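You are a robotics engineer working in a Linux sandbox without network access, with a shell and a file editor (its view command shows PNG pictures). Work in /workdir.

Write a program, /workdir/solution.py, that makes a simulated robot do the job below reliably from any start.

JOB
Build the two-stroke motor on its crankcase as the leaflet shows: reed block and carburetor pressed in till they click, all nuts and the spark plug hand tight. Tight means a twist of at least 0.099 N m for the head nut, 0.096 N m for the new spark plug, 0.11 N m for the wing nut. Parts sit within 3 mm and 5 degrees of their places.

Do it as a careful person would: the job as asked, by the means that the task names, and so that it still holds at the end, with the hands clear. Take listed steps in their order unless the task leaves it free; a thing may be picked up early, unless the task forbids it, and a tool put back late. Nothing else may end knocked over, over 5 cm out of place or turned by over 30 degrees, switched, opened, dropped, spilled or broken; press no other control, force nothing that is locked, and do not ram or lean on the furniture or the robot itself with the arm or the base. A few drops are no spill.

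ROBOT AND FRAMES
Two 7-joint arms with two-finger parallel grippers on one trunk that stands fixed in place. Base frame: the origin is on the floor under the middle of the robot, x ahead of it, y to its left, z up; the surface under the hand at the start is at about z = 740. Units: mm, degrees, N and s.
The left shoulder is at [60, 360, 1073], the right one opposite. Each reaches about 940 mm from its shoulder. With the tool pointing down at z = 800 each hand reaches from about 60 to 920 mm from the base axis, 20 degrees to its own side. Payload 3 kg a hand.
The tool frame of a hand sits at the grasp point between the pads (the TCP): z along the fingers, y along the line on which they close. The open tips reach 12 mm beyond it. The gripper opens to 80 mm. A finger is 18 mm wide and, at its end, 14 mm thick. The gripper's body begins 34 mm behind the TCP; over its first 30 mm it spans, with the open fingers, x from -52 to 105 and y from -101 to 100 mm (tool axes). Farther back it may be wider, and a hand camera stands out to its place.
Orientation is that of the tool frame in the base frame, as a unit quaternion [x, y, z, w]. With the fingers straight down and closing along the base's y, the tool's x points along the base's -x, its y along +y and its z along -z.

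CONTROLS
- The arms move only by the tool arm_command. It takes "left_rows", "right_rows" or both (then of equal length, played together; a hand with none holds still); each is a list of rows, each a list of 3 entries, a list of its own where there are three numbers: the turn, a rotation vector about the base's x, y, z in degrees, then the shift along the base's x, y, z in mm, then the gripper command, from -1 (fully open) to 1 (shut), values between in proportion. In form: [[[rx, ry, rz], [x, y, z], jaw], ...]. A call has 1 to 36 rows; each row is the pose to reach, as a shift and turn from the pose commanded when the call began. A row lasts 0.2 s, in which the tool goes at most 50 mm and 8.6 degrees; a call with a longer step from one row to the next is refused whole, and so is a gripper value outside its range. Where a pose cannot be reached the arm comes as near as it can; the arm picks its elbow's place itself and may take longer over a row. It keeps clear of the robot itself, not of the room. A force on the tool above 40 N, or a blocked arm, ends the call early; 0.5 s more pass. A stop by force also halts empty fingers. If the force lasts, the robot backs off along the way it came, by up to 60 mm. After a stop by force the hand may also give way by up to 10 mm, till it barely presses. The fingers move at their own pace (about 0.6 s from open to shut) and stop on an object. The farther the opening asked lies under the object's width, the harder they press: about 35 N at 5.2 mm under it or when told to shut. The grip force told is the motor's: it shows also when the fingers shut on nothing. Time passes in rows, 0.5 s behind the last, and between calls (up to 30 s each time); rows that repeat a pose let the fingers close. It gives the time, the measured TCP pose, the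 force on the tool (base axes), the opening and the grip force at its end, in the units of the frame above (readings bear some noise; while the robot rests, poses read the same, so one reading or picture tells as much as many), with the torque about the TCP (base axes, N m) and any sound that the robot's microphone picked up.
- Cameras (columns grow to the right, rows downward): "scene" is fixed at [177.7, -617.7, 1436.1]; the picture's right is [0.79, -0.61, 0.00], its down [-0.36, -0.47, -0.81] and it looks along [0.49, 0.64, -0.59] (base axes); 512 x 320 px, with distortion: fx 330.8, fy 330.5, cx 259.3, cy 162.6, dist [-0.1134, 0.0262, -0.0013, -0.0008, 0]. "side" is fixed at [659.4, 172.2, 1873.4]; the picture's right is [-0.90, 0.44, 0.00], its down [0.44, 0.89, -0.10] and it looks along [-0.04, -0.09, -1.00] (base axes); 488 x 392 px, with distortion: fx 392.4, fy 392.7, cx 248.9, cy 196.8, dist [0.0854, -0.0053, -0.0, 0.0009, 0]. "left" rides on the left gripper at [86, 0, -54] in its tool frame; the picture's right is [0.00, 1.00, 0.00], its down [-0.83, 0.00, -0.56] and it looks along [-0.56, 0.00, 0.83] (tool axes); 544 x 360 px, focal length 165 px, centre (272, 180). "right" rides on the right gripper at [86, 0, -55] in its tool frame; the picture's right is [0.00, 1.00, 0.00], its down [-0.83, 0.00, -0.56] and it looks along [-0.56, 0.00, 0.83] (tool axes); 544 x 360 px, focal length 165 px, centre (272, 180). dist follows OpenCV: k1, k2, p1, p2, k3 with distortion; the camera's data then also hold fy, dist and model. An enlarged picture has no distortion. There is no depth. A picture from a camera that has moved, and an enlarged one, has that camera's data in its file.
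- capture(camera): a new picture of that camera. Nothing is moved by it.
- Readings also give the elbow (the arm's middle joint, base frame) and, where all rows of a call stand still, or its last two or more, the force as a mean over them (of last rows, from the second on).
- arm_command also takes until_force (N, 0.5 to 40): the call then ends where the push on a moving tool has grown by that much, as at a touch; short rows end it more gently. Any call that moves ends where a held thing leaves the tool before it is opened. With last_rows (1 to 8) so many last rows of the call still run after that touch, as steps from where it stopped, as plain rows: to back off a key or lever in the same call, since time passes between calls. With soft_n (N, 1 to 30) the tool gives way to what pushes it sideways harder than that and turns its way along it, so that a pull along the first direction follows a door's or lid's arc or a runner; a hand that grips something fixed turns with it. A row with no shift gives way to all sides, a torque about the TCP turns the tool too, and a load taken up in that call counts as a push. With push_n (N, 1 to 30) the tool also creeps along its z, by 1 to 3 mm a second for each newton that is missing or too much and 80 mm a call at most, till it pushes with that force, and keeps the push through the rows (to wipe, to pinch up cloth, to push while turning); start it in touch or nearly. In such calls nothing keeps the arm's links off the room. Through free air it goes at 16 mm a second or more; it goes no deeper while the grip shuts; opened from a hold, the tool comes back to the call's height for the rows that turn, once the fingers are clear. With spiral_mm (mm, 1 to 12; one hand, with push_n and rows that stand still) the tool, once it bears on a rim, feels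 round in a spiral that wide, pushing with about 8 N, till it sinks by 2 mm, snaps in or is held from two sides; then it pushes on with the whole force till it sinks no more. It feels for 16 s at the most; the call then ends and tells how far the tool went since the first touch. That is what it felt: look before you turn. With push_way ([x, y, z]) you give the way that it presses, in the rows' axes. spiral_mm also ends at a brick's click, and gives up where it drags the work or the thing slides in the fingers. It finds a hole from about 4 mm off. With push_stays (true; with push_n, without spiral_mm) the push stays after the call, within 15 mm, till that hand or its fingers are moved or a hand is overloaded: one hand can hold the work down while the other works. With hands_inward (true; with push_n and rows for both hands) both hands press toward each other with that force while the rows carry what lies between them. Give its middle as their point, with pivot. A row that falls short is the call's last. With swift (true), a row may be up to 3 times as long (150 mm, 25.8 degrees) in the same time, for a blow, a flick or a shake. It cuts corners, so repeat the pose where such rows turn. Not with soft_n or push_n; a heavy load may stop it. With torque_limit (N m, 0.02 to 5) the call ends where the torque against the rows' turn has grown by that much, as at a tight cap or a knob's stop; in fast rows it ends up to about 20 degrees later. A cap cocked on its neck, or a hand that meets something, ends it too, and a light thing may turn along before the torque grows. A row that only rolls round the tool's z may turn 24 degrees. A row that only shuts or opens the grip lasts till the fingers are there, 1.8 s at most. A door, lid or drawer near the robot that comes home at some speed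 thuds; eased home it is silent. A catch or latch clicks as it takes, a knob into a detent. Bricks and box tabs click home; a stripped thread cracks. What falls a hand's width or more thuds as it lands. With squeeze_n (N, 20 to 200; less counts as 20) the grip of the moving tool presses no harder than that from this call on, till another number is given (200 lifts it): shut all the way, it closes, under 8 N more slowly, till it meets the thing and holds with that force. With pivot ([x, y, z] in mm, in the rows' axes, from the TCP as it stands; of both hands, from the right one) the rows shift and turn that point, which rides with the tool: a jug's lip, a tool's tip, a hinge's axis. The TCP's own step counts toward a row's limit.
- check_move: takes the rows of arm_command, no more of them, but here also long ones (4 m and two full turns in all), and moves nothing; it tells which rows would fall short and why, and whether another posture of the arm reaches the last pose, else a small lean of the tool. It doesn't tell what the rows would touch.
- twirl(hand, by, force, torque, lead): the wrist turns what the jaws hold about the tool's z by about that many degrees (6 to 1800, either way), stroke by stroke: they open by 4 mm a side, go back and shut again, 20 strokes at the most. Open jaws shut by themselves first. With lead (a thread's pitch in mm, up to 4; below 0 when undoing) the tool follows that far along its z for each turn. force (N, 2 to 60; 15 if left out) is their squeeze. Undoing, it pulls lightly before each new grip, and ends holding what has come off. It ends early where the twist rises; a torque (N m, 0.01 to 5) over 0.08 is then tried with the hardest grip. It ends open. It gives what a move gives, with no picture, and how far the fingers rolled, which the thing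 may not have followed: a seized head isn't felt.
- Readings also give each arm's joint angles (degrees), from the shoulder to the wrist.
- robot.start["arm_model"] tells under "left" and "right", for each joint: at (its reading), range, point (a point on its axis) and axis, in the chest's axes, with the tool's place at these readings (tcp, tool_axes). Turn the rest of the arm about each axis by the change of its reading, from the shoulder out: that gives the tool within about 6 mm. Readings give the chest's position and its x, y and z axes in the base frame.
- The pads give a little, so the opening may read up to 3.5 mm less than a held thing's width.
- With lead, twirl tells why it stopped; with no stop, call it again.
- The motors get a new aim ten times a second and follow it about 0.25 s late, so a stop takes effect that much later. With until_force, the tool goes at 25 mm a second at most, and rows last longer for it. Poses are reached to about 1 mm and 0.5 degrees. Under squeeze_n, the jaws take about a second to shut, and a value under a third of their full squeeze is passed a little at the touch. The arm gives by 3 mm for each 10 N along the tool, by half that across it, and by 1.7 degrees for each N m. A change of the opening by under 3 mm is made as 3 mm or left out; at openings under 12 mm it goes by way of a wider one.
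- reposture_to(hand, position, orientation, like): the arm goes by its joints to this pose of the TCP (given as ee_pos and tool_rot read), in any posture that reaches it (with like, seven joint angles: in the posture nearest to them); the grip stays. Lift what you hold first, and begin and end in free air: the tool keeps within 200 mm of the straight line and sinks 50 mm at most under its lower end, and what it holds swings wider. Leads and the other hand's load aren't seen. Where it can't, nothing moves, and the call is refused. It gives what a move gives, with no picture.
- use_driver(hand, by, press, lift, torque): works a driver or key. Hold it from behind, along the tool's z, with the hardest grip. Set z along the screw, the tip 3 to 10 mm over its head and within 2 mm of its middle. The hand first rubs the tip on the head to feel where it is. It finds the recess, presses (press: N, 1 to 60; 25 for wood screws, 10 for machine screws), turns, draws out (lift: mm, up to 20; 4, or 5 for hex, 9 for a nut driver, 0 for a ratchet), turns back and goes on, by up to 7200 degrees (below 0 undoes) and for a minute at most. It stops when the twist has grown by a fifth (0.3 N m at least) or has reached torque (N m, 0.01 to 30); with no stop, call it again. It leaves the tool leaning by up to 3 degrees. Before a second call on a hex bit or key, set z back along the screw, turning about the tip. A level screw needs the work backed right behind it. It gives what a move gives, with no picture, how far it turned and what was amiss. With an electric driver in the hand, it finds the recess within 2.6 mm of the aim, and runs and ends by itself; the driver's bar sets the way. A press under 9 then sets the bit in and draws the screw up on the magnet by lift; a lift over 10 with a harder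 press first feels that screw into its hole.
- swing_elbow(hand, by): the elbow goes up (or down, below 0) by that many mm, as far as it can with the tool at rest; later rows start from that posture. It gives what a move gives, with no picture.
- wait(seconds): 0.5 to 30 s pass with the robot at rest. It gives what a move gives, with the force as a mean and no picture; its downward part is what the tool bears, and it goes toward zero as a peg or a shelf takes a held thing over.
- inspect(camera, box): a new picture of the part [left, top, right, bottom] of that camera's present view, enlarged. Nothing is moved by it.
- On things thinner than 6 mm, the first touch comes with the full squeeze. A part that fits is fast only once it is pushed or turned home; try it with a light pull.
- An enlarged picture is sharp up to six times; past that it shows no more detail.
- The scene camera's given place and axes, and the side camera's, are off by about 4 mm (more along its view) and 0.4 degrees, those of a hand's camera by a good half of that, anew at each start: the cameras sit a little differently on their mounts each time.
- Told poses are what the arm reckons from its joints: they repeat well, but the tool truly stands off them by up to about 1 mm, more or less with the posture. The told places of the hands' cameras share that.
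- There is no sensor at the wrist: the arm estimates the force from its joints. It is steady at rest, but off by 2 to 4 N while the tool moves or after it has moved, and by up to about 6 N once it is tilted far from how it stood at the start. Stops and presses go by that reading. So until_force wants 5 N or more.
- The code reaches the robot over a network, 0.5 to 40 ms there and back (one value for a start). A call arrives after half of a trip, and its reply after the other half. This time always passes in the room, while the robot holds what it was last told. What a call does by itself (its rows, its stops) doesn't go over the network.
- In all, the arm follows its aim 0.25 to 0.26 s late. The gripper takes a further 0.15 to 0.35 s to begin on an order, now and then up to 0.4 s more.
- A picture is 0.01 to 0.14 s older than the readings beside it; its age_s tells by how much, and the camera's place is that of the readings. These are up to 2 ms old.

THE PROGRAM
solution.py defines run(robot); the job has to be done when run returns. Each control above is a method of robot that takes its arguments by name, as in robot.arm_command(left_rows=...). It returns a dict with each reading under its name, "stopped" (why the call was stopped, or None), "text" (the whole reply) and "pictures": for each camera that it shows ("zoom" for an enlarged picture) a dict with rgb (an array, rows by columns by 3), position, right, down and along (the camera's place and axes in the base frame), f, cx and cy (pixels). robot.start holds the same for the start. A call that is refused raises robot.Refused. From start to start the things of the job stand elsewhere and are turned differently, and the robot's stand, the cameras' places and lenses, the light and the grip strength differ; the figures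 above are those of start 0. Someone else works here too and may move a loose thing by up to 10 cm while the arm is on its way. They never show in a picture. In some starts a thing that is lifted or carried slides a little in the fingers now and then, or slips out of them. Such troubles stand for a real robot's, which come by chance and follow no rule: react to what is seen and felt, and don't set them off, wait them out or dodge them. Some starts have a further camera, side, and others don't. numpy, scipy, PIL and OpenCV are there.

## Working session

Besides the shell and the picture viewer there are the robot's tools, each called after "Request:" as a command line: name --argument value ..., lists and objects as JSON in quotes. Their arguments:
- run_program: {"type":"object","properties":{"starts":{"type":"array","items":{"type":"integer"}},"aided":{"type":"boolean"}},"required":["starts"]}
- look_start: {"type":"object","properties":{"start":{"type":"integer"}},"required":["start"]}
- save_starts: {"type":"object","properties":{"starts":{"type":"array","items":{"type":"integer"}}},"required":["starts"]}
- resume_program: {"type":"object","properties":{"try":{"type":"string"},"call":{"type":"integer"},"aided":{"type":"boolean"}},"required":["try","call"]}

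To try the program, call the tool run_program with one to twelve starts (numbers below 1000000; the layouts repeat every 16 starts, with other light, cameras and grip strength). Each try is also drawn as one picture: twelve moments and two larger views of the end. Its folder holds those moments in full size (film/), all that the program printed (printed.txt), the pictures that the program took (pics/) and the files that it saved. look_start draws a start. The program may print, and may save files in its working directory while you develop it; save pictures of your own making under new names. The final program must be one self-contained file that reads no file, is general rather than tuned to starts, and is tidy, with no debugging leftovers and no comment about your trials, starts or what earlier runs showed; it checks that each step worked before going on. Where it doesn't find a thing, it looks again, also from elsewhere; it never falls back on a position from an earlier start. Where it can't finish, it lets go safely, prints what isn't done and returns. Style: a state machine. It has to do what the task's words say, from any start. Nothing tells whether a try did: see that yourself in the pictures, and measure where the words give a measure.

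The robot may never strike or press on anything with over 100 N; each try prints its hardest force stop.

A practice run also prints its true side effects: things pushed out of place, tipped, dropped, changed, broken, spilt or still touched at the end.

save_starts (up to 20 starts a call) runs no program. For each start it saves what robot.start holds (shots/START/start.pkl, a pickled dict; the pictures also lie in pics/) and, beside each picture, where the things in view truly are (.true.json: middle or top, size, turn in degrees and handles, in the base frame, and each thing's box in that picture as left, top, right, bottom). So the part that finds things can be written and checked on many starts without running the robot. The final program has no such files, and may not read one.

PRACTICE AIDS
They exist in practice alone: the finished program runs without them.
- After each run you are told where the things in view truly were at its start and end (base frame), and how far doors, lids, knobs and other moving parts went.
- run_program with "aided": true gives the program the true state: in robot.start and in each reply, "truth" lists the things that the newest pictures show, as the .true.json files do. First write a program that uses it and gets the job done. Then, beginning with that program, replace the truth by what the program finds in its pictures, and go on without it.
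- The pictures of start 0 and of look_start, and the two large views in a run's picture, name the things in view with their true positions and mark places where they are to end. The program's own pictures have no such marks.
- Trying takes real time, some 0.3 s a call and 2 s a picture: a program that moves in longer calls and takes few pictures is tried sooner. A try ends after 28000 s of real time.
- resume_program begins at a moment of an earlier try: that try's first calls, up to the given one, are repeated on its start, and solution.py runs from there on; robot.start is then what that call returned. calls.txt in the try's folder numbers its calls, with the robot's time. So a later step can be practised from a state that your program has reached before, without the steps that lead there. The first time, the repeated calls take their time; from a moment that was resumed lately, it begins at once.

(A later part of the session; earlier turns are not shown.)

View /tmp/a.png

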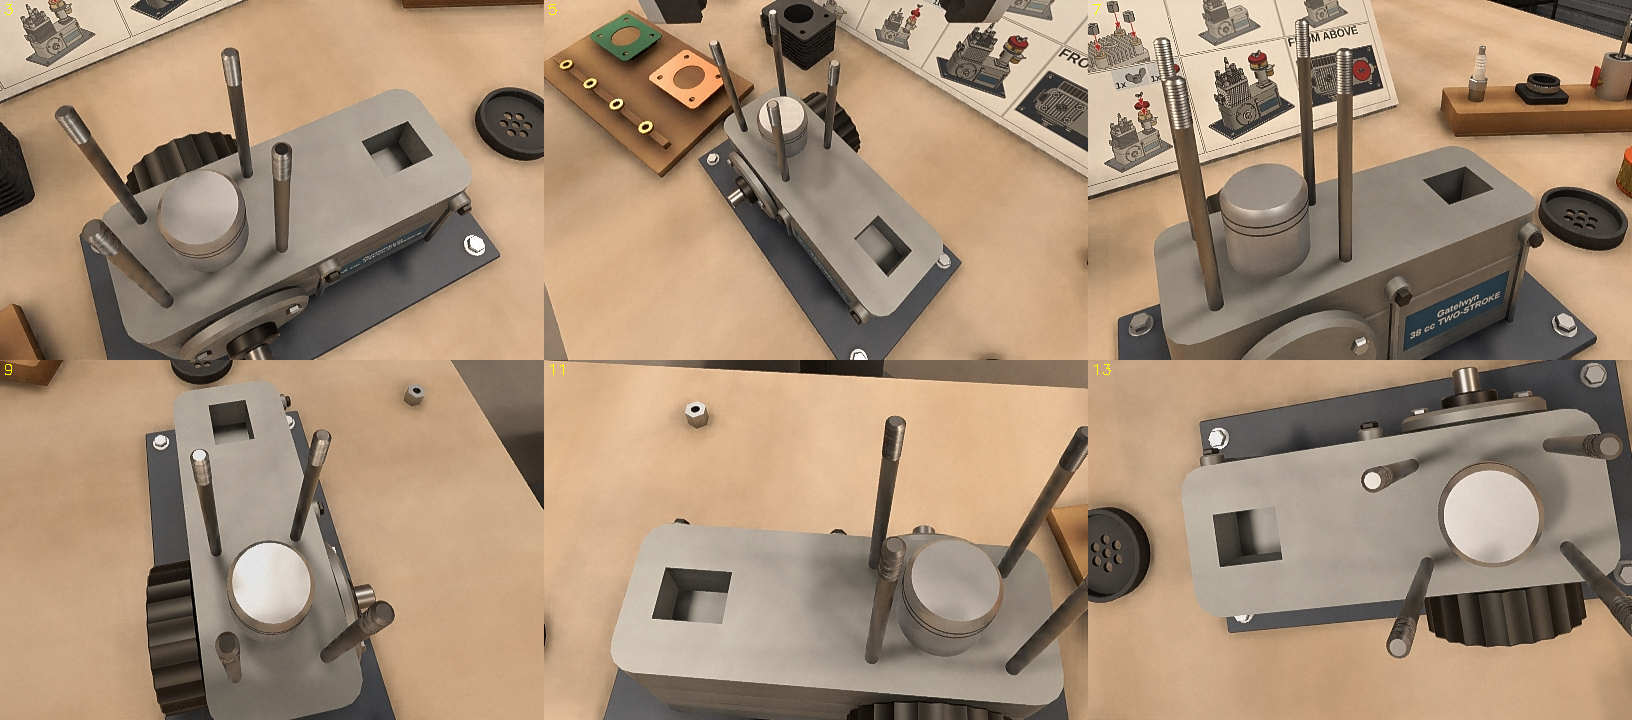

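```bash
cd /workdir; wc -l dev/p*.py; cat dev/p6_job.py
```

```text
  191 dev/p1_geo.py
  270 dev/p2_view.py
  151 dev/p3_shapes.py
  147 dev/p3b_parts.py
  219 dev/p4_hand.py
  148 dev/p5_plan.py
  112 dev/p5b_find.py
  728 dev/p6_job.py
   19 dev/pic.py
 1985 total


# ---------------------------------------------------------------- the job

HOVER, CRUISE = 75.0, 260.0
WORK_AREA = ((560, -360), (920, 360))
CALIBRATION_POSES = ((0, 0), (0, 75), (30, 0), (0, -75), (0, -150), (35, -160))
SURVEY_SHIFTS = ((0, 0), (-60, 110), (70, -90), (60, 130), (-80, -100))
SEARCH_ROLLS, SEARCH_OFFSETS = (0, -130, 80), (0, 0, 0, 0, 300, -300, 150, -150, 0, -400, 400)
ENGINE_BOX = [(x, y, z) for x, z in ((-50, 0), (135, 0), (-32, 95), (32, 95)) for y in (-38, 38)]
MAX_SETBACKS, MAX_STAGES, MAX_PRESSES = 8, 70, 3
SEATED, THREAD_LEAD = 2.6, 4.5
TWIST = 0.16
WING_TRAVEL, WING_PITCH, WING_STROKE = 5.0, 0.8, 24.0
FORK_GAP, FORK_PLAY, FORK_STOP = 9.0, 18.0, 0.1

# Tightening the wing nut drags the carburetor round a little, so it goes in turned the other way by this much.
CARB_LEAD = 1.5

# Where fingertips can press the push fits home once a part is on: their gap, and the height over the part's seat.
PRESS_POINTS = {REED_BLOCK: (16, 21), CARB: (12, 42), WING: (38, 0)}


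class Setback(Exception):
    """A stage didn't work out, but may on another go."""


class Stuck(Exception):
    """The job can't go on."""


def around(shape, pose, border):
    points = apply(pose, shape.edges[:, :3])
    return np.vstack([points + border * way for way in np.vstack([np.eye(3), -np.eye(3)])[[0, 1, 3, 4]]])


def surely(stop):
    if stop:
        raise Setback(stop)


class Builder:
    """The state machine: each state is a method that does one stage and returns the state that follows."""

    def __init__(self, robot):
        self.sounds = []
        self.hands = [Hand(robot, side, self.sounds) for side in ("left", "right")]
        self.engine, self.fixtures, self.lost = {}, {}, {}
        self.loose, self.fitted, self.failed_plans = [], [], []
        self.plan = self.held = None
        self.thread_left = WING_TRAVEL
        self.stages = self.setbacks = self.surveys = self.searches = self.presses = self.torque_stops = self.slips = 0

    def run(self):
        state = self.find_crankcase
        while state is not None:
            self.stages += 1
            try:
                state = state()
            except (Setback, Stuck) as why:
                print(f"{self.step[0].name}: {why}")
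                self.setbacks += 1
                state = self.give_up if isinstance(why, Stuck) or self.setbacks > MAX_SETBACKS else self.recover
            if self.stages == MAX_STAGES:
                state = self.give_up

    # What is known

    @property
    def step(self):
        return STEPS[min(len(self.fitted), len(STEPS) - 1)]

    @property
    def wanted(self):
        return [kind for kind, _ in STEPS[len(self.fitted):]]

    def bench(self, hand):
        return self.engine[hand][2, 3] - DECK_HEIGHT

    def motor_solids(self, hand):
        return [solid.placed(self.engine[hand]) for solid in self.motor().solids]

    def motor(self):
        """The crankcase and what is on it as one shape."""
        edges = [moved_edges(thing.kind.shape.edges, thing.pose) for thing in self.fitted if thing.kind.finish != "screw"]
        return Shape([CRANKCASE.edges, *edges],
                     CRANKCASE.solids + [solid for thing in self.fitted for solid in thing.solids], 360, 2.0, 0.1)

    def terrain(self, hand, things, without=None):
        """The bench with the motor, the fixtures and the given things on it."""
        solids = self.motor_solids(hand) + [solid for thing in things for solid in thing.solids]
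        solids += [solid for shape, pose in self.fixtures.items() if shape is not without for solid in shape.placed(pose)]
        return Terrain(solids, min(map(self.bench, self.hands)) - 0.5)

    def others(self, thing):
        return [other for other in self.loose if other is not thing]

    def lose(self, thing, place):
        self.loose, self.lost[thing.kind.part] = self.others(thing), np.array([*place[:2], self.bench(self.hands[0])])

    def missing(self):
        """The parts that have been lost and not seen since."""
        return [part for part in self.lost if room_for(part, self.loose, self.wanted)]

    def seat(self, hand):
        """Where the present step's part belongs."""
        return self.engine[hand] @ frame(self.step[1])

    def open_fits(self):
        """How many of the push fits up to the present step haven't clicked home, or have popped out again."""
        due = sum(kind.finish == "press" for kind, _ in STEPS[:len(self.fitted) + 1])
        return due - self.sounds.count("snap") + self.sounds.count("pop")

    @property
    def tight(self):
        """A single stop at the torque may be a chance snag; two in a row are the seat."""
        return self.torque_stops >= 2

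    def holding(self):
        return self.held is not None and self.plan.hand.gap > self.plan.grip.width - self.plan.grip.give

    def check_hold(self):
        if not self.holding():
            raise Setback("it slipped out")

    def height(self):
        """How far the held part is above its seat."""
        hand = self.plan.hand
        return (hand.pose @ self.held @ inverse(self.plan.righting) - self.seat(hand))[2, 3]

    def target(self, height):
        """The tool's pose that holds the part so high over where it is to go."""
        plan = self.plan
        seat = self.seat(plan.hand) if plan.spot is None else plan.spot
        wanted = shifted(seat @ frame(yaw=plan.yaw) @ plan.righting, height * UP)
        if plan.thing.kind.shape.period <= 60:
            wanted = frame(wanted[:3, 3], yaw_of(wanted @ plan.hold @ self.held))
        return wanted @ inverse(self.held)

    # Getting about

    def travel(self, hand, goal):
        """Takes the other hand out of the way, and this one to the goal."""
        for other in self.hands:
            if other is not hand and norm((other.pose - other.rest)[:3, 3]) > 20:
                self.retire(other)
        if hand.askew:
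            self.retire(hand)
        self.cross(hand, goal)

    def retire(self, hand):
        """Takes the hand to its rest, and there puts the arm back in its usual posture if it has drifted from it."""
        try:
            self.cross(hand, hand.rest)
        finally:
            if hand.askew and hand.pose[2, 3] > self.bench(hand) + CRUISE:
                hand.straighten()

    def cross(self, hand, goal):
        """Goes up, across and down to the goal, or as near above it as is safe."""
        laden = self.held is not None and hand is self.plan.hand
        terrain, start = self.terrain(hand, self.others(self.plan.thing if laden else None)), hand.pose

        def room(pose):
            below = terrain.headroom(apply(pose @ self.held, self.plan.thing.kind.shape.hull))[-1] if laden else math.inf
            return min(below, headroom(hand, pose, FULL_GAP, terrain)[-1])

        def lifted(pose, height):
            return hand.within_reach(shifted(pose, max(0.0, height - pose[2, 3]) * UP), 5)

        for _ in range(3):
            goal = lifted(goal, goal[2, 3] + 3 - room(hand.within_reach(goal, 5)))
        height = max(goal[2, 3], min(start[2, 3], terrain.bench + CRUISE))
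        for _ in range(4):
            lack = 15 - min(map(room, hand.route(lifted(start, height), lifted(goal, height), 40)))
            if lack < 1:
                break
            height += lack
        surely(hand.move(lifted(start, height), lifted(goal, height), goal))

    def nearer_hand(self, place):
        return min(self.hands, key=lambda hand: norm(place - hand.shoulder))

    def easiest(self, ways, gap):
        """Of these hands and poses, the least awkward."""
        terrain = self.terrain(self.hands[0], self.loose)
        return min(ways, key=lambda way: strain(way[0], shifted(way[1], 6 * UP), gap, terrain)[0])

    def upright_at(self, place, gap):
        """The hand, and its upright pose, that get best to this place in the crankcase's frame."""
        return self.easiest([(hand, frame(apply(self.engine[hand], place), yaw, 180))
                             for hand in self.hands for yaw in ALL_ROUND], gap)

    # Looking

    def register(self, hand):
        """Brings the hand's idea of the crankcase's place up to date."""
        top = self.seat(hand)[:3, 3] + (self.step[0].entry - 12) * UP
        view = hand.look(top + square(45, 45))
        if self.held is not None:
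            view.blockers += self.plan.thing.kind.shape.placed(view.tool @ self.held, 1.5)
        spread = np.array([0.1, 0.1, 0.05, 0.01, 0.01, 0.05])
        self.engine[hand] = fit([view], self.motor(), self.engine[hand], spread, (4, 3, 2, 1.5))

    def study_hold(self):
        """Looks where the part now lies in the fingers."""
        self.check_hold()
        plan = self.plan
        if plan.grip.blind:
            return
        shape = plan.grip.held_shape or plan.thing.kind.shape
        view = plan.hand.look(around(shape, plan.hand.pose @ self.held, 5))
        step, small = 0.5 * shape.step, shape.radius < 10
        turn = min(6.0, math.degrees(2.5 * step / shape.radius))
        poses = [view.tool @ frame(pitch=turn * pitch, roll=turn * roll) @ self.held
                 for pitch in (0, -1, 1, -2, 2, -3, 3) for roll in (0, -1, 1)]
        shifts = grid(step, (0, 0) if small else (-4, 4), (-2.5, 2.5), (-3, 12))
        spread = np.array([0.1 if small else 1.0, 1, 3, 2, 2, 1.5 if shape.period else 0.01])
        pose, clear = track(view, shape, poses, shifts, step, spread, view.tool)
        held = inverse(view.tool) @ pose
        note("held", held[:3, 3], "slid", (held - self.held)[:3, 3], turn_between(self.held, held), clear)
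        if clear > 0.25:
            self.held = held

    def seen_on_guide(self, low, high):
        """The pose in which the present part is seen between these heights over its seat; None if it isn't."""
        hand, kind = self.plan.hand, self.step[0]
        seat = self.seat(hand) @ frame(yaw=self.plan.yaw)
        view = hand.look(np.vstack([around(kind.shape, shifted(seat, height * UP), 8) for height in (max(low, 0), high - 8)]))
        view.blockers += self.motor_solids(hand)
        turning = kind.finish in ("screw", "spin")
        poses = [turned(seat, yaw) for yaw in (yaw_steps(kind.shape, 0.8) if turning else [0])]
        found, clear = track(view, kind.shape, poses, grid(0.7, (0, 0), (0, 0), (low, high)), 0.7,
                             np.array([0.1, 0.1, high, 0.5, 0.5, 90 if turning else 1]), np.eye(4))
        note("verify", (inverse(seat) @ found)[:3, 3], turn_between(seat, found), clear)
        there = clear > 0.75 * kind.clear and (found - seat)[2, 3] > -SEATED and has_tint(view, kind, found)
        return found if there else None

    def wing_nut(self, height):
        """The wing nut's pose on its stud."""
        hand = self.plan.hand
        pose = frame(self.seat(hand)[:3, 3] + height * UP)
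        view = hand.look(around(WING_NUT, pose, 5))
        _, pose = peaks(view, WING_NUT, pose, 1, 0.5)[0]
        pose = fit([view], WING_NUT, pose, np.array([0.5, 0.5, 0.3, 0.01, 0.01, 10]), (4, 3, 2))
        note("wing nut", (pose - self.seat(hand))[:3, 3], yaw_of(pose), clarity(view, WING_NUT, pose))
        if (clarity(view, WING_NUT, pose) or 0) < 0.2:
            raise Setback("it isn't seen on its stud")
        return pose

    # The states: getting to know the bench

    def find_crankcase(self):
        views = [hand.first_view for hand in self.hands]
        for back, aside in SURVEY_SHIFTS:
            clear, pose = best_sighting(views, CRANKCASE, WORK_AREA, BENCH_HEIGHT + DECK_HEIGHT, 120)
            if clear > 0.3:
                break
            for hand in self.hands:
                hand.move(frame((520 + back, hand.sign * (260 + aside), 1130), pitch=187))
            corners = [(x, y, BENCH_HEIGHT) for x, y in itertools.product(*zip(*WORK_AREA))]
            views = [hand.look(corners, 2) for hand in self.hands]
        else:
            raise Stuck("the crankcase isn't in sight")
        self.engine = {hand: pose for hand in self.hands}
        behind = (pose[:2, 3] + (80, -120), pose[:2, 3] + (320, 360))
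        self.fixtures[LEAFLET] = best_sighting(views, LEAFLET, behind, BENCH_HEIGHT, 50)[1]
        return self.calibrate_cameras

    def calibrate_cameras(self):
        for hand in self.hands:
            poses, views = [], []
            for lean, roll in CALIBRATION_POSES:
                pose = hand.leaning(apply(self.engine[hand], (30, 0, 30)), lean, roll) @ frame((0, 0, -125))
                self.travel(hand, hand.within_reach(pose, 15))
                poses.append(hand.pose)
                views.append(hand.look(apply(self.engine[hand], ENGINE_BOX)))
            hand.settle_mount(poses, views)
            _, pose = peaks(views[0], CRANKCASE, self.engine[hand], 14, 2, 12)[0]
            hand.correction, self.engine[hand] = calibrate(views, CRANKCASE, pose)
            if np.median([clarity(view, CRANKCASE, self.engine[hand]) or 0 for view in views]) < 0.35:
                raise Stuck("the crankcase isn't where it seemed to be")
        return self.survey

    def survey(self):
        """Looks over both halves of the bench for the parts that are still to go on, each time from elsewhere."""
        back, aside = SURVEY_SHIFTS[self.surveys % len(SURVEY_SHIFTS)]
        sights = []
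        for hand in self.hands[::-1]:
            hand.asked_gap = FULL_GAP
            middle = self.engine[hand][:3, 3] + (5 + 0.7 * back, hand.sign * (250 + 0.7 * aside), -DECK_HEIGHT)
            pose = frame(pitch=187)
            self.travel(hand, shifted(pose, middle + (-90, hand.sign * 0.3 * aside, 380) - (pose @ hand.mount)[:3, 3]))
            view = hand.look(middle + [(x, y, 0) for x in (-235, 210) for y in (-235, 235)], 4)
            sights.append((view, (middle[:2] - 240, middle[:2] + 240), middle[2]))
        for shape in (BOARD, RACK):
            clear, pose = max((seen for view, area, bench in sights for seen in sightings(view, shape, area, bench, 3)),
                              key=lambda seen: seen[0])
            if clear > 0.5 and norm((pose - self.fixtures.get(shape, pose))[:2, 3]) < 110:
                self.fixtures[shape] = frame((*pose[:2, 3], min(map(self.bench, self.hands))), yaw_of(pose))
        wanted, ground = self.wanted, self.terrain(self.hands[0], [])
        seen = [(float(thing.seen_closely), thing) for thing in self.loose]
        for sight, kind in itertools.product(sights, dict.fromkeys(wanted)):
            seen += things_seen(*sight, kind, wanted.count(kind), ground)
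        self.loose = sort_out(seen, wanted)
        self.surveys += 1
        return self.choose

    def strays(self, hand, part, poses, middle, half):
        """Looks from these poses for a part within `half` of the middle; tells the likeliest finds first."""
< truncated lines 322-435 >
...ns = self.to_spot(thing, terrain, kind, spot, [yaw for yaw in laid if onward[yaw]])
                    plan = self.cheapest(replace(plan, cost=plan.cost + onward[plan.yaw].cost) for plan in plans)
                if plan:
                    return plan
        return None

    def approach(self):
        """Goes over the part and takes a close look at it."""
        plan = self.plan
        hand, thing, shape = plan.hand, plan.thing, plan.thing.kind.shape
        hand.asked_gap = FULL_GAP
        self.travel(hand, shifted(plan.grasp, HOVER * UP))
        view = hand.look(np.vstack([around(shape, turned(thing.pose, yaw), 10) for yaw in (0, 180)]))
        _, pose = peaks(view, shape, thing.pose, 10, 0.6 * shape.step, 60 if shape.period == 60 else 24)[0]
        pose = fit([view], shape, pose, lying(shape, 3, 1.5 if shape.radius > 20 else 0.05, 8))
        if (clarity(view, shape, pose) or 0) < 0.8 * thing.kind.clear or not has_tint(view, thing.kind, pose):
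            raise Setback(f"the {thing.kind.name} isn't where it was")
        thing.pose = shape.not_under(pose, self.bench(hand) - 0.2)
        if shape is CYLINDER and exhaust_shown(view, turned(pose, 180)) > exhaust_shown(view, pose):
            thing.pose = turned(thing.pose, 180)
            self.setbacks += 1
            return self.choose
        return self.grip

    def grip(self):
        plan = self.plan
        hand, thing, shape = plan.hand, plan.thing, plan.thing.kind.shape
        hand.set_gap(plan.grip.open_gap)
        surely(hand.move(shifted(plan.grasp, 35 * thing.pose[:3, 2]), pace=20))
        stop = hand.move(shifted(plan.grasp, 2.5 * plan.grounded * UP), pace=4, until_force=10)
        if (hand.pose - plan.grasp)[2, 3] > 3 + 2.5 * plan.grounded:
            surely(stop)
        for tries_left in (1, 0):
            view = hand.look(around(shape, thing.pose, 4))
            if not plan.grip.blind:
                pose, clear = track(view, shape, [thing.pose], square(0.4 * shape.step, 3), 0.4 * shape.step,
                                    lying(shape, 3, 2, 3), np.eye(4))
                if clear < 0.25:
                    raise Setback("it isn't between the fingers")
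                thing.pose = pose
            off = (plan.grasp - view.tool)[:3, 3] * (1, 1, 0)
            if norm(off) < 0.9 or not tries_left:
                break
            hand.move(shifted(hand.aim, off), until_force=8)
        looked_from, pressing = hand.pose, {}
        if plan.grounded and hand.move(shifted(hand.aim, -6 * UP), pace=1, until_force=6):
            pressing = {"push_n": 4, "push_way": (-UP).tolist()}
            hand.command([np.zeros(6)] * 3, **pressing)
        hand.set_gap(0, squeeze_n=plan.grip.squeeze, **pressing)
        if not -plan.grip.give < hand.gap - plan.grip.width < 2 + 0.4 * abs(plan.rock):
            raise Setback("the grip missed it")
        self.held = inverse(shifted(view.tool, plan.grounded * (hand.pose - looked_from)[2, 3] * UP)) @ thing.pose
        note("before", self.held[:3, 3], "plan", inverse(plan.hold)[:3, 3])
        self.held[1, 3] = (frame(roll=-plan.rock) @ inverse(plan.hold))[1, 3]
        surely(hand.move(shifted(hand.pose, 25 * UP), pace=6))
        self.study_hold()
        return self.carry

    def carry(self):
        plan = self.plan
        self.travel(plan.hand, self.target(35 + plan.thing.kind.entry * (plan.spot is None)))
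        self.study_hold()
        return self.insert if plan.spot is None else self.set_down

    def set_down(self):
        plan = self.plan
        hand, thing = plan.hand, plan.thing
        surely(hand.move(self.target(24), pace=12))
        hand.move(self.target(-3), pace=1.5, until_force=6)
        self.check_hold()
        pose = hand.pose @ self.held @ inverse(plan.righting)
        thing.kind, thing.pose = plan.becomes, frame((*pose[:2, 3], plan.spot[2, 3]), yaw_of(pose))
        self.let_go(40)
        return self.choose

    def let_go(self, rise):
        hand = self.plan.hand
        hand.set_gap(self.plan.grip.open_gap)
        self.held = None
        surely(hand.move(shifted(hand.pose, rise * UP), pace=10))

    # The states: fitting it

    def insert(self):
        """Threads the part onto its studs or into its hole, and lowers it as far as the hand may go."""
        plan = self.plan
        hand, kind = plan.hand, self.step[0]
        self.register(hand)
        surely(hand.move(self.target(kind.entry + 8), pace=12))
        self.study_hold()
        surely(hand.move(self.target(kind.entry + 3), pace=3))
        room = headroom(hand, self.target(0), plan.grip.open_gap, self.terrain(hand, self.others(plan.thing)))[0]
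        sunk = (inverse(plan.hold) - self.held)[2, 3] if kind.release[0] else 0.0
        plan.release = max(kind.release[0] + sunk, 1 - room, 0)
        bottom = plan.release or -2.0
        stop = hand.move(self.target(bottom if kind.finish == "screw" else max(kind.entry - 6, bottom)), pace=0.8, until_force=6)
        self.check_hold()
        note("first down to", self.height(), stop is not None)
        if stop and self.height() > kind.entry - 1.8:
            hand.command([np.zeros(6)] * 2, push_n=9, spiral_mm=4, push_way=(-UP).tolist())
            self.check_hold()
            note("spiral to", self.height(), (hand.pose - self.target(0))[:2, 3])
            if self.height() > kind.entry - 1.8 and not hand.move(shifted(hand.aim, 8 * UP), pace=1, until_force=9):
                raise Setback("it doesn't find its way in")
        if kind.finish == "screw":
            return self.screw if kind is not SPARK_PLUG else self.release
        if self.height() > bottom + 1:
            hand.move(shifted(hand.aim, (bottom - self.height()) * UP), pace=2, until_force=10)
            self.check_hold()
        note("down to", self.height(), "of", plan.release)
        if kind.finish == "press":
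            hand.push_down(25)
        elif self.height() > plan.release + 2.5:
            raise Setback("it sticks on the way down")
        return self.release

    def release(self):
        self.let_go(35 + max(0.0, self.step[0].entry - self.plan.release))
        return self.verify

    def verify(self):
        """Looks whether the part is on its seat, and what it still needs."""
        plan = self.plan
        hand, kind = plan.hand, self.step[0]
        hand.set_gap(FULL_GAP)
        pose = self.seen_on_guide(-4, kind.entry + 3 if kind.finish != "drop" else 8)
        for roll in (-120, 20):
            if pose is None:
                self.travel(hand, hand.leaning(self.seat(hand)[:3, 3] + (kind.entry + 60) * UP, 0, roll))
                pose = self.seen_on_guide(-4, kind.entry + 3)
        if pose is None:
            self.lose(plan.thing, self.seat(hand)[:3, 3])
            self.plan = None
            raise Setback("it isn't on the motor")
        plan.thing.kind, plan.thing.pose = kind, pose
        seated = (pose - self.seat(hand))[2, 3] < SEATED
        unclicked = self.open_fits() > 0 or kind.finish == "press" and not seated
        if kind in PRESS_POINTS and unclicked and self.presses < MAX_PRESSES:
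            return self.press_home
        self.presses = 0
        if kind.finish == "screw" and not (self.tight and seated):
            return self.regrip
        if kind.finish == "spin" and not self.tight:
            return self.run_down
        if not seated:
            self.plan = None
            raise Setback("it isn't down on its seat")
        self.engine[hand] = shifted(self.engine[hand], 0.4 * (pose - self.seat(hand))[2, 3] * UP)
        self.loose.remove(plan.thing)
        self.fitted.append(Thing(kind, frame(self.step[1], plan.yaw)))
        self.stages, self.setbacks, self.failed_plans = 0, 0, []
        return self.choose

    def regrip(self):
        """Sets the open fingers upright round the hexagon of a part that stands in or on its thread."""
        plan, kind = self.plan, self.step[0]
        height = (plan.thing.pose - self.seat(plan.hand))[2, 3]
        tip, gap = (14, 28) if kind is SPARK_PLUG else (2, 25)
        plan.hand, goal = self.upright_at(self.step[1] + (height + tip + TIP) * UP, gap)
        hand = plan.hand
        self.travel(hand, shifted(goal, 55 * UP))
        hand.set_gap(gap)
        self.register(hand)
        goal[:2, 3] = self.seat(hand)[:2, 3]
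        surely(hand.move(goal, pace=4, until_force=8))
        if self.tight:
            hand.twirl(-360, lead=-1.0)
        return self.screw

    def twist(self, by, squeeze, **options):
        stop = self.plan.hand.twirl(by, squeeze, torque=TWIST, **options)
        self.torque_stops = self.torque_stops + 1 if "torque" in str(stop) else self.torque_stops if stop else 0
        return stop

    def screw(self):
        self.held, self.torque_stops = None, 0
        for _ in range(7):
            stop = self.twist(1800, 15, lead=1.0)
            if self.tight:
                return self.release
            if "torque" not in str(stop):
                surely(stop)
        raise Setback("it doesn't come tight")

    def press_home(self):
        """Presses on the topmost part with the fingertips, so that the push fits under it click."""
        gap, height = PRESS_POINTS[self.step[0]]
        hand, top = self.upright_at(self.step[1] + (height + TIP) * UP, gap)
        self.plan.hand = hand
        self.travel(hand, shifted(top, 55 * UP))
        hand.set_gap(gap)
        hand.move(shifted(top, 4 * UP), pace=5, until_force=8)
        hand.push_down(25 + 3 * self.presses)
        self.presses += 1
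        hand.move(shifted(top, 12 * UP), pace=3)
        hand.move(shifted(top, 55 * UP))
        return self.verify

    def stroke_from(self, height, yaw, least):
        """The tool's pose over the stud, at this yaw or its opposite, from which it can turn at least so far
        clockwise, and how far it can."""
        hand = self.plan.hand
        last = turned(hand.leaning(self.seat(hand)[:3, 3] + height * UP, 0, sum(hand.roll_range) / 2), -100)
        turn = (yaw - yaw_of(last) - least) % 180 + least
        return turned(last, turn), turn

    def run_down(self):
        """Runs the wing nut nearly down in the loose fork of the fingers: a firm grip would lever the carburetor out."""
        hand, nut = self.plan.hand, self.plan.thing
        self.thread_left = max(self.thread_left, (nut.pose - self.seat(hand))[2, 3] - 1.5)
        if self.thread_left < FORK_STOP + 0.05:
            return self.tighten
        self.travel(hand, self.stroke_from(self.thread_left + 22 + TIP, yaw_of(hand.pose), 0)[0])
        hand.set_gap(FORK_GAP, squeeze_n=200)
        nut.pose = self.wing_nut(self.thread_left)
        while self.thread_left > FORK_STOP + 0.05:
            start, room = self.stroke_from(self.thread_left + 11 + TIP, yaw_of(nut.pose), FORK_PLAY + 10)
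            turn = min(room - FORK_PLAY, 360 * (self.thread_left - FORK_STOP) / WING_PITCH)
            hand.settle(shifted(start, 11 * UP), 0.6)
            surely(hand.move(start, pace=3, until_force=6))
            hand.move(turned(start, -turn - FORK_PLAY))
            hand.move(shifted(hand.aim, 12 * UP), pace=6)
            before, nut.pose = nut.pose, self.wing_nut(self.thread_left - WING_PITCH * turn / 360)
            lag = (turn - yaw_of(before) + yaw_of(nut.pose) + 20) % 180 - 20
            note("turned by", turn - lag, "lag", lag)
            self.thread_left -= WING_PITCH * (turn - lag) / 360
            if lag > 15:
                break
        return self.tighten

    def tighten(self):
        """One short stroke on the wing nut, from a well-centred grip on the wings' ends or, if that slips, their faces."""
        hand, nut, height = self.plan.hand, self.plan.thing, max(0, self.thread_left)
        gap, tip, across, squeeze = (42, 6, 90, 40) if self.slips < 2 else (12, 9.8, 0, 15)
        expected, open_fits = yaw_of(nut.pose), self.open_fits()
        self.travel(hand, self.stroke_from(height + 22 + TIP, expected + across, 45)[0])
        hand.set_gap(gap)
        seen = [self.wing_nut(height)]
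        start, _ = self.stroke_from(height + tip + TIP, yaw_of(seen[0]) + across, 45)
        hand.move(shifted(start, (hand.pose - start)[2, 3] * UP))
        surely(hand.move(start, pace=4, until_force=8))
        seen.append(self.wing_nut(height))
        lags = [wrapped(yaw_of(pose) - expected, 180) for pose in seen]
        lag = float(np.median([0, *lags]))
        start = turned(start, lag - lags[0])
        start[:2, 3] = seen[-1][:2, 3]
        hand.settle(start, 0.25)
        turn = WING_STROKE / 3 if self.twist(WING_STROKE, squeeze) else WING_STROKE
        nut.pose = turned(nut.pose, lag - turn)
        self.thread_left -= WING_PITCH * (turn - lag) / 360
        self.slips += lag > 0.6 * WING_STROKE
        hand.set_gap(gap)
        TT(self, hand)
        surely(hand.move(shifted(hand.pose, 20 * UP)))
        return self.release if self.tight or self.open_fits() > max(0, open_fits) else self.tighten

    # The states: troubles and the end

    def recover(self):
        """Backs away after a setback. A part that is still held gets another go, or is put back."""
        plan = self.plan
        if plan is None:
            return self.survey if LEAFLET in self.fixtures and self.hands[1].calibrated else self.calibrate_cameras
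        hand = plan.hand
        if self.holding():
            if self.setbacks % 3 == 0:
                plan.put_back()
            return self.carry
        lost, self.held = self.held is not None, None
        if not lost:
            self.failed_plans.append(plan)
            hand.set_gap(max(hand.gap, plan.grip.open_gap))
        over_seat = plan.spot is None and norm((hand.pose - self.seat(hand))[:2, 3]) < 45
        hand.move(hand.within_reach(shifted(hand.pose, 50 * UP), 4), pace=15)
        if over_seat:
            return self.verify
        astray = lost or plan.thing.kind.part in self.lost
        self.lose(plan.thing, (2 * hand.pose + plan.thing.pose)[:3, 3] / 3 if lost else plan.thing.pose[:3, 3])
        self.plan = None
        return self.choose if astray else self.survey

    def give_up(self):
        if self.holding():
            hand = self.plan.hand
            self.plan.put_back()
            with contextlib.suppress(Setback):
                self.cross(hand, self.target(30))
            hand.move(shifted(hand.pose, -250 * UP), pace=4, until_force=8)
            with contextlib.suppress(Setback):
                self.let_go(50)
        print("Not done:", ", ".join(kind.name for kind in self.wanted))
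        return self.finish

    def finish(self):
        self.held = None
        for hand in self.hands if self.engine else ():
            with contextlib.suppress(Setback):
                self.cross(hand, hand.rest)
        if len(self.fitted) == len(STEPS):
            print("The motor is built." if self.open_fits() <= 0 else "Not done: a push fit hasn't clicked home.")
        return None


def run(robot):
    Builder(robot).run()
```

```bash
cd /workdir; cat dev/e15.py; cat dev/build.py; cat dev/x_dev.py
```

```text
STEPS[:]=STEPS[13:]+STEPS[:13]
def roll_by(hand,turn,step,**options):
    axis=hand.pose[:3,2]; count=math.ceil(abs(turn)/step)
    return hand.command([np.r_[0,0,0,math.radians(turn*k/count)*axis] for k in range(1,count+1)],**options)
def carb_turn(self):
    hand=self.plan.hand; seat=self.engine[hand]@frame((*PORT,21))
    goal=min((hand.leaning(seat[:3,3]+125*UP,0,r) for r in range(-170,100,10)),key=lambda p:-(p[:3,0]@seat[:3,0])+(hand.spare_roll(p)<15)*9)
    hand.asked_gap=80; self.travel(hand,goal)
    view=hand.look(apply(seat,[(x,y,z) for x in (5,52) for y in (-22,22) for z in (5,32)]))
    view.blockers+=[s.placed(self.engine[hand]) for t in self.fitted if t.kind in (FILTER_DISH,FILTER_COVER,PLEATED_FILTER) for s in t.solids]
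    pose,clear=track(view,CARBURETOR,[turned(seat,y) for y in (0,*range(-30,12,3))],grid(1,(0,0),(0,0),(-1,2)),1.0,np.array([0.1,0.1,1,0.1,0.1,10]),np.eye(4))
    log('CARB',round(wrapped(yaw_of(pose)-yaw_of(seat)),1),(pose-seat)[:3,3],round(clear,2))
def fork(self,T,most):
    hand,nut=self.plan.hand,self.plan.thing; h=max(0,self.thread_left)
    start,_=self.stroke_from(h+11+TIP,yaw_of(nut.pose),FORK_PLAY+most+10)
    if norm(turn_between(start,hand.pose))>40:
        self.travel(hand,shifted(start,12*UP)); nut.pose=self.wing_nut(h)
        start=turned(start,wrapped(yaw_of(nut.pose)-yaw_of(start),180))
    else: hand.move(shifted(start,12*UP))
    start[:2,3]=nut.pose[:2,3]
    hand.move(start,pace=3,until_force=6); hand.settle(start,0.3)
    p0=hand.pose; n=len(self.sounds)
    stop=roll_by(hand,FORK_PLAY+most,2.5,torque_limit=T)
    r=hand.reading; p1=hand.pose; s=hand.side
    info=(round(wrapped(yaw_of(p0)-yaw_of(p1)),1),'drift',(inverse(p0)@p1)[:3,3],'off',(inverse(p0)@nut.pose)[:2,3],'ff',r[s+'_finger_force'],'gap',hand.gap,'F',r[s+'_wrist_force'],str(stop)[:110])
    roll_by(hand,-14,7); hand.move(shifted(hand.aim,12*UP),pace=6)
    before,nut.pose=nut.pose,self.wing_nut(h)
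    d=(yaw_of(before)-yaw_of(nut.pose)+40)%180-40; self.total+=d; self.thread_left-=d/450
    log('FORK T',T,'turned',round(d,1),'total',round(self.total),self.sounds[n:],'rolled',*info)
    return stop,d,self.sounds[n:]
def tighten(self):
    hand=self.plan.hand; self.total=(5-self.thread_left)*450; log('DOWN',self.total,self.sounds)
    n=0
    for T in (0.16,0.22,0.28,0.34,0.42,0.5):
        while n<13:
            n+=1; stop,d,snd=fork(self,T,55 if T<0.2 else 36)
            if self.open_fits()>0:
                keep=self.plan.hand; self.press_home(); self.plan.hand=hand=keep; carb_turn(self); hand.set_gap(FORK_GAP,squeeze_n=200)
            if stop and 'left the tool' not in stop: break
    carb_turn(self); log('SOUNDS',self.sounds)
    return None
Builder.tighten=tighten
FORK_STOP=0.2
import sys, glob, base64, zlib, re
# build.py final | dev [stop_at] [state.pkl] [experiment.py]
parts=['p1_geo','p2_view','p3_shapes','p3b_parts','p4_hand','p5_plan','p5b_find','p6_job']
src=''.join(open(f'/workdir/dev/{p}.py').read() for p in parts)
if sys.argv[1]=='final':
    src=''.join(l for l in src.splitlines(True) if not l.lstrip().startswith(('note(','TT(')))
else:
    stop=int(sys.argv[2]) if len(sys.argv)>2 else 99
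    job=open('/workdir/dev/p6_job.py').read()
    states=sorted(set(re.findall(r'(?:return|else|state =) self\.(\w+)(?=\s*(?:$|if ))',job,re.M))&set(re.findall(r'def (\w+)\(self\)',job))-{'step'})
    src+=f'\nSTOP_AT={stop}\nSTATES={" ".join(states)!r}\n'
    enc=lambda f:base64.b64encode(zlib.compress(open(f,'rb').read())).decode()
    if len(sys.argv)>3 and sys.argv[3]!="-":
        src+=f'STATE={enc(sys.argv[3])!r}\nFIRST={enc(sys.argv[3].rsplit("/",1)[0]+"/first.pkl")!r}\n'
    else: src+='STATE=None\n'
    src+=open('/workdir/dev/x_dev.py').read()
    if len(sys.argv)>4: src+=open(sys.argv[4]).read()
open('/workdir/solution.py','w').write(src); compile(src,'s','exec'); print(len(src.split('\n')),'lines')


# ================================================================ dev hooks
import pickle, time, sys, base64, zlib, builtins, traceback
np.set_printoptions(precision=2, suppress=True, linewidth=200)
_log = []
_n = [0]
def log(*a):
    _log.append(f'[{_n[0]}] ' + ' '.join(str(x) for x in a))
    with open('log.txt', 'a') as f: f.write(_log[-1] + '\n')
def note(*a): log('  NOTE', *[round(x, 2) if isinstance(x, float) else x for x in a])
def print(*a):
    log('PRINT', *a); builtins.print(f'[{_n[0]}]', *a)
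def desc(p): return f'({p[0,3]:.2f},{p[1,3]:.2f},{p[2,3]:.2f}) y{yaw_of(p):.1f} t{tilt_of(p):.1f}'
class Proxy:
    def __init__(s, r): s.r = r; s.start = r.start; s.Refused = r.Refused; s.truth = None
    def __getattr__(s, name):
        def call(**kw):
            r = getattr(s.r, name)(**kw); _n[0] += 1
            if r.get('truth'): s.truth = r['truth']
            if name == 'inspect' and 'heard' in r['text']: log('    inspect', re.findall('heard:.*', r['text']))
            if name != 'inspect':
                side = 'left' if 'left_rows' in kw or kw.get('hand') == 'left' else 'right'
                opts = {k: v for k, v in kw.items() if not k.endswith('rows') and k != 'hand'}
                extra = [l for l in r['text'].split('\n') if not re.match(r'(left|right)(_| joints allow)|time|chest|stops so far', l)]
                if 'reach' in r['text']: extra.append(str(r[side + '_joint angles']))
                if side + '_ee_pos' in r:
                    log('   ', name[:5], side[0], len(kw.get(side + '_rows', ())), opts or '', r[side + '_ee_pos'], 'F', r[side + '_wrist_force'], 'M', r[side + '_moment'], 'gap', r[side + '_finger_gap'], r[side + '_finger_force'], 't', r['time'], 'q', [round(q) for q in r[side + '_joint angles'][:5:2]], ' '.join(extra)[:400])
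            return r
        return call
SHAPES = {k: v for k, v in list(globals().items()) if isinstance(v, Shape)}
KINDS = {k.name: k for k, _ in STEPS} | {f'F{i}': k for i, k in enumerate(FALLEN)}
SHAPES |= {f'F{i}': k.shape for i, k in enumerate(FALLEN)}
def kname(k): return next(n for n, v in KINDS.items() if v is k)
def sname(shape): return next((k for k, v in SHAPES.items() if v is shape), '?')
def keep(v): return dict(rgb=v.rgb.astype(np.uint8), pose=v.pose, f=v.focal, centre=v.centre, blockers=[(s.half, s.corner, s.pose) for s in v.blockers])
_fit = fit
_k = [0]
def show(views, shape, pose, out, who):
    cl = [round(clarity(v, shape, out) or 0, 2) for v in views]
    _k[0] += 1
    log('  fit', _k[0], who, sname(shape), desc(out), 'moved', np.r_[(out - pose)[:3, 3], turn_between(pose, out)], cl)
    v = views[-1]
    if v.size[0] <= 1100:
        im = np.ascontiguousarray(v.rgb[:, :, ::-1].astype(np.uint8))
        e, _ = v.seen(shape, out)
        for q in v.outline(e)[1]: cv2.circle(im, tuple(np.round(q * 16).astype(int)), 14, (0, 255, 0), -1, cv2.LINE_AA, 4)
        cv2.imwrite(f'f{_k[0]:03d}_{_n[0]}_{who[:6]}.jpg', im)
def fit(views, shape, pose, spread, *a, **kw):
    out = _fit(views, shape, pose, spread, *a, **kw)
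    who = sys._getframe(1).f_code.co_name
    if who not in ('sightings', 'stray_poses', '<listcomp>', 'track', '<genexpr>'): show(views, shape, pose, out, who)
    return out
_track = track
def track(view, shape, poses, *a, **kw):
    out = _track(view, shape, poses, *a, **kw)
    show([view], shape, poses[0], out[0], sys._getframe(1).f_code.co_name)
    return out
QUIET = False
_look = Hand.look
def look(self, *a, **kw):
    v = _look(self, *a, **kw)
    with open('views.pkl', 'ab') as f:
        d = keep(v); d['jpg'] = cv2.imencode('.jpg', d.pop('rgb')[:, :, ::-1], [1, 97, cv2.IMWRITE_JPEG_SAMPLING_FACTOR, cv2.IMWRITE_JPEG_SAMPLING_FACTOR_444])[1].tobytes(); pickle.dump((_n[0], self.side, v.tool, self.gap, d), f)
    return v
Hand.look = look
def dump(b):
    th = lambda L: [(kname(t.kind), t.pose) for t in L]
    d = dict(n=_n[0], engine=[b.engine[h] for h in b.hands], fixtures={sname(s): p for s, p in b.fixtures.items()}, loose=th(b.loose), fitted=th(b.fitted), surveys=b.surveys, sounds=b.sounds,
             hands=[(h.correction, h.asked_gap, h.offset, h.mount) for h in b.hands])
    pickle.dump(d, open(f'state_{_n[0]}.pkl', 'wb'))
def restore(robot, d):
    first = pickle.loads(zlib.decompress(base64.b64decode(FIRST)))
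    for s in ('left', 'right'): first['pictures'][s]['rgb'] = np.zeros((360, 544, 3), np.uint8)
    now = robot.start; robot.start = first
    b = Builder(robot); _n[0] = d['n']
    now = robot.r.wait(seconds=0.5); _n[0] += 1
    for h, e, c in zip(b.hands, d['engine'], d['hands']): h.reading = now; h.aim = h.pose; h.correction, h.asked_gap, h.offset, h.mount = c; b.engine[h] = e
    b.fixtures = {SHAPES[k]: p for k, p in d['fixtures'].items()}
    b.loose = [Thing(KINDS[k], p) for k, p in d['loose']]; b.fitted = [Thing(KINDS[k], p) for k, p in d['fitted']]; b.surveys = d['surveys']
    b.sounds[:] = d.get('sounds', ['snap'] * sum(t.kind.finish == 'press' for t in b.fitted))
    for h in b.hands: h.calibrated = True
    return b
def _wrap(name):
    f = getattr(Builder, name)
    def g(self):
        if name == 'choose':
            dump(self)
            if len(self.fitted) >= STOP_AT: return None
        log(name.upper(), (self.step[0].name if len(self.fitted) < len(STEPS) else ''), len(self.fitted))
        if name == 'recover':
            for cam in ('scene', (self.plan.hand.side if self.plan else 'right')): self.hands[0].robot.capture(camera=cam); tr(self, self.step[0].name.split()[-1][:5])
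        nm = self.step[0].name.split()[-1][:5]
        r = f(self)
        if name == 'choose' and self.plan:
            p = self.plan; log('  plan', p.hand.side, round(p.cost), desc(p.thing.pose), 'hold', desc(p.hold @ frame(pitch=180)), 'rock', p.rock, 'yaw', p.yaw, 'rel', round(p.release, 1), 'spot', p.spot is not None and desc(p.spot), kname(p.thing.kind), '->', kname(p.becomes), p.grip.width, 'grounded' * int(p.grounded), 'makeshift' * p.grip.makeshift)
        if name == 'verify': tr(self, nm)
        if name == 'survey': log('  found', len(self.loose), [(t.kind.name, t.pose[:2, 3].round()) for t in self.loose] if len(self.loose) != len(STEPS) - len(self.fitted) else '')
        return r
    g.__name__ = name
    setattr(Builder, name, g)
for _name in STATES.split(): _wrap(_name)
_run = run
def run(robot):
    robot = Proxy(robot); t = time.time()
    try:
        if STATE is None:
            d = {k: v for k, v in robot.start.items() if k not in ('pictures', 'truth')}
            d['pictures'] = {s: {k: v for k, v in robot.start['pictures'][s].items() if k != 'rgb'} for s in ('left', 'right')}
            pickle.dump(d, open('first.pkl', 'wb'))
            _run(robot)
        else:
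            open('first.pkl', 'wb').write(zlib.decompress(base64.b64decode(FIRST)))
            b = restore(robot, pickle.loads(zlib.decompress(base64.b64decode(STATE))))
            Builder.__init__ = lambda self, r: self.__dict__.update(b.__dict__)
            Builder.find_crankcase = EXPERIMENT if 'EXPERIMENT' in globals() else lambda self: self.choose
            _run(robot)
    except Exception:
        print(traceback.format_exc()[-900:])
    log('END', round(time.time() - t))
def tr(self,*names):
    t=self.hands[0].robot.truth or []
    log('TRUTH',*[(x['name'],x['centre'],x['yaw'],x['tilt'],x['foot_top_z']) for x in t if any(n in x['name'] for n in names)])
def TT(self,hand):
    tr(self,'wing','carb','reed','cover')
```

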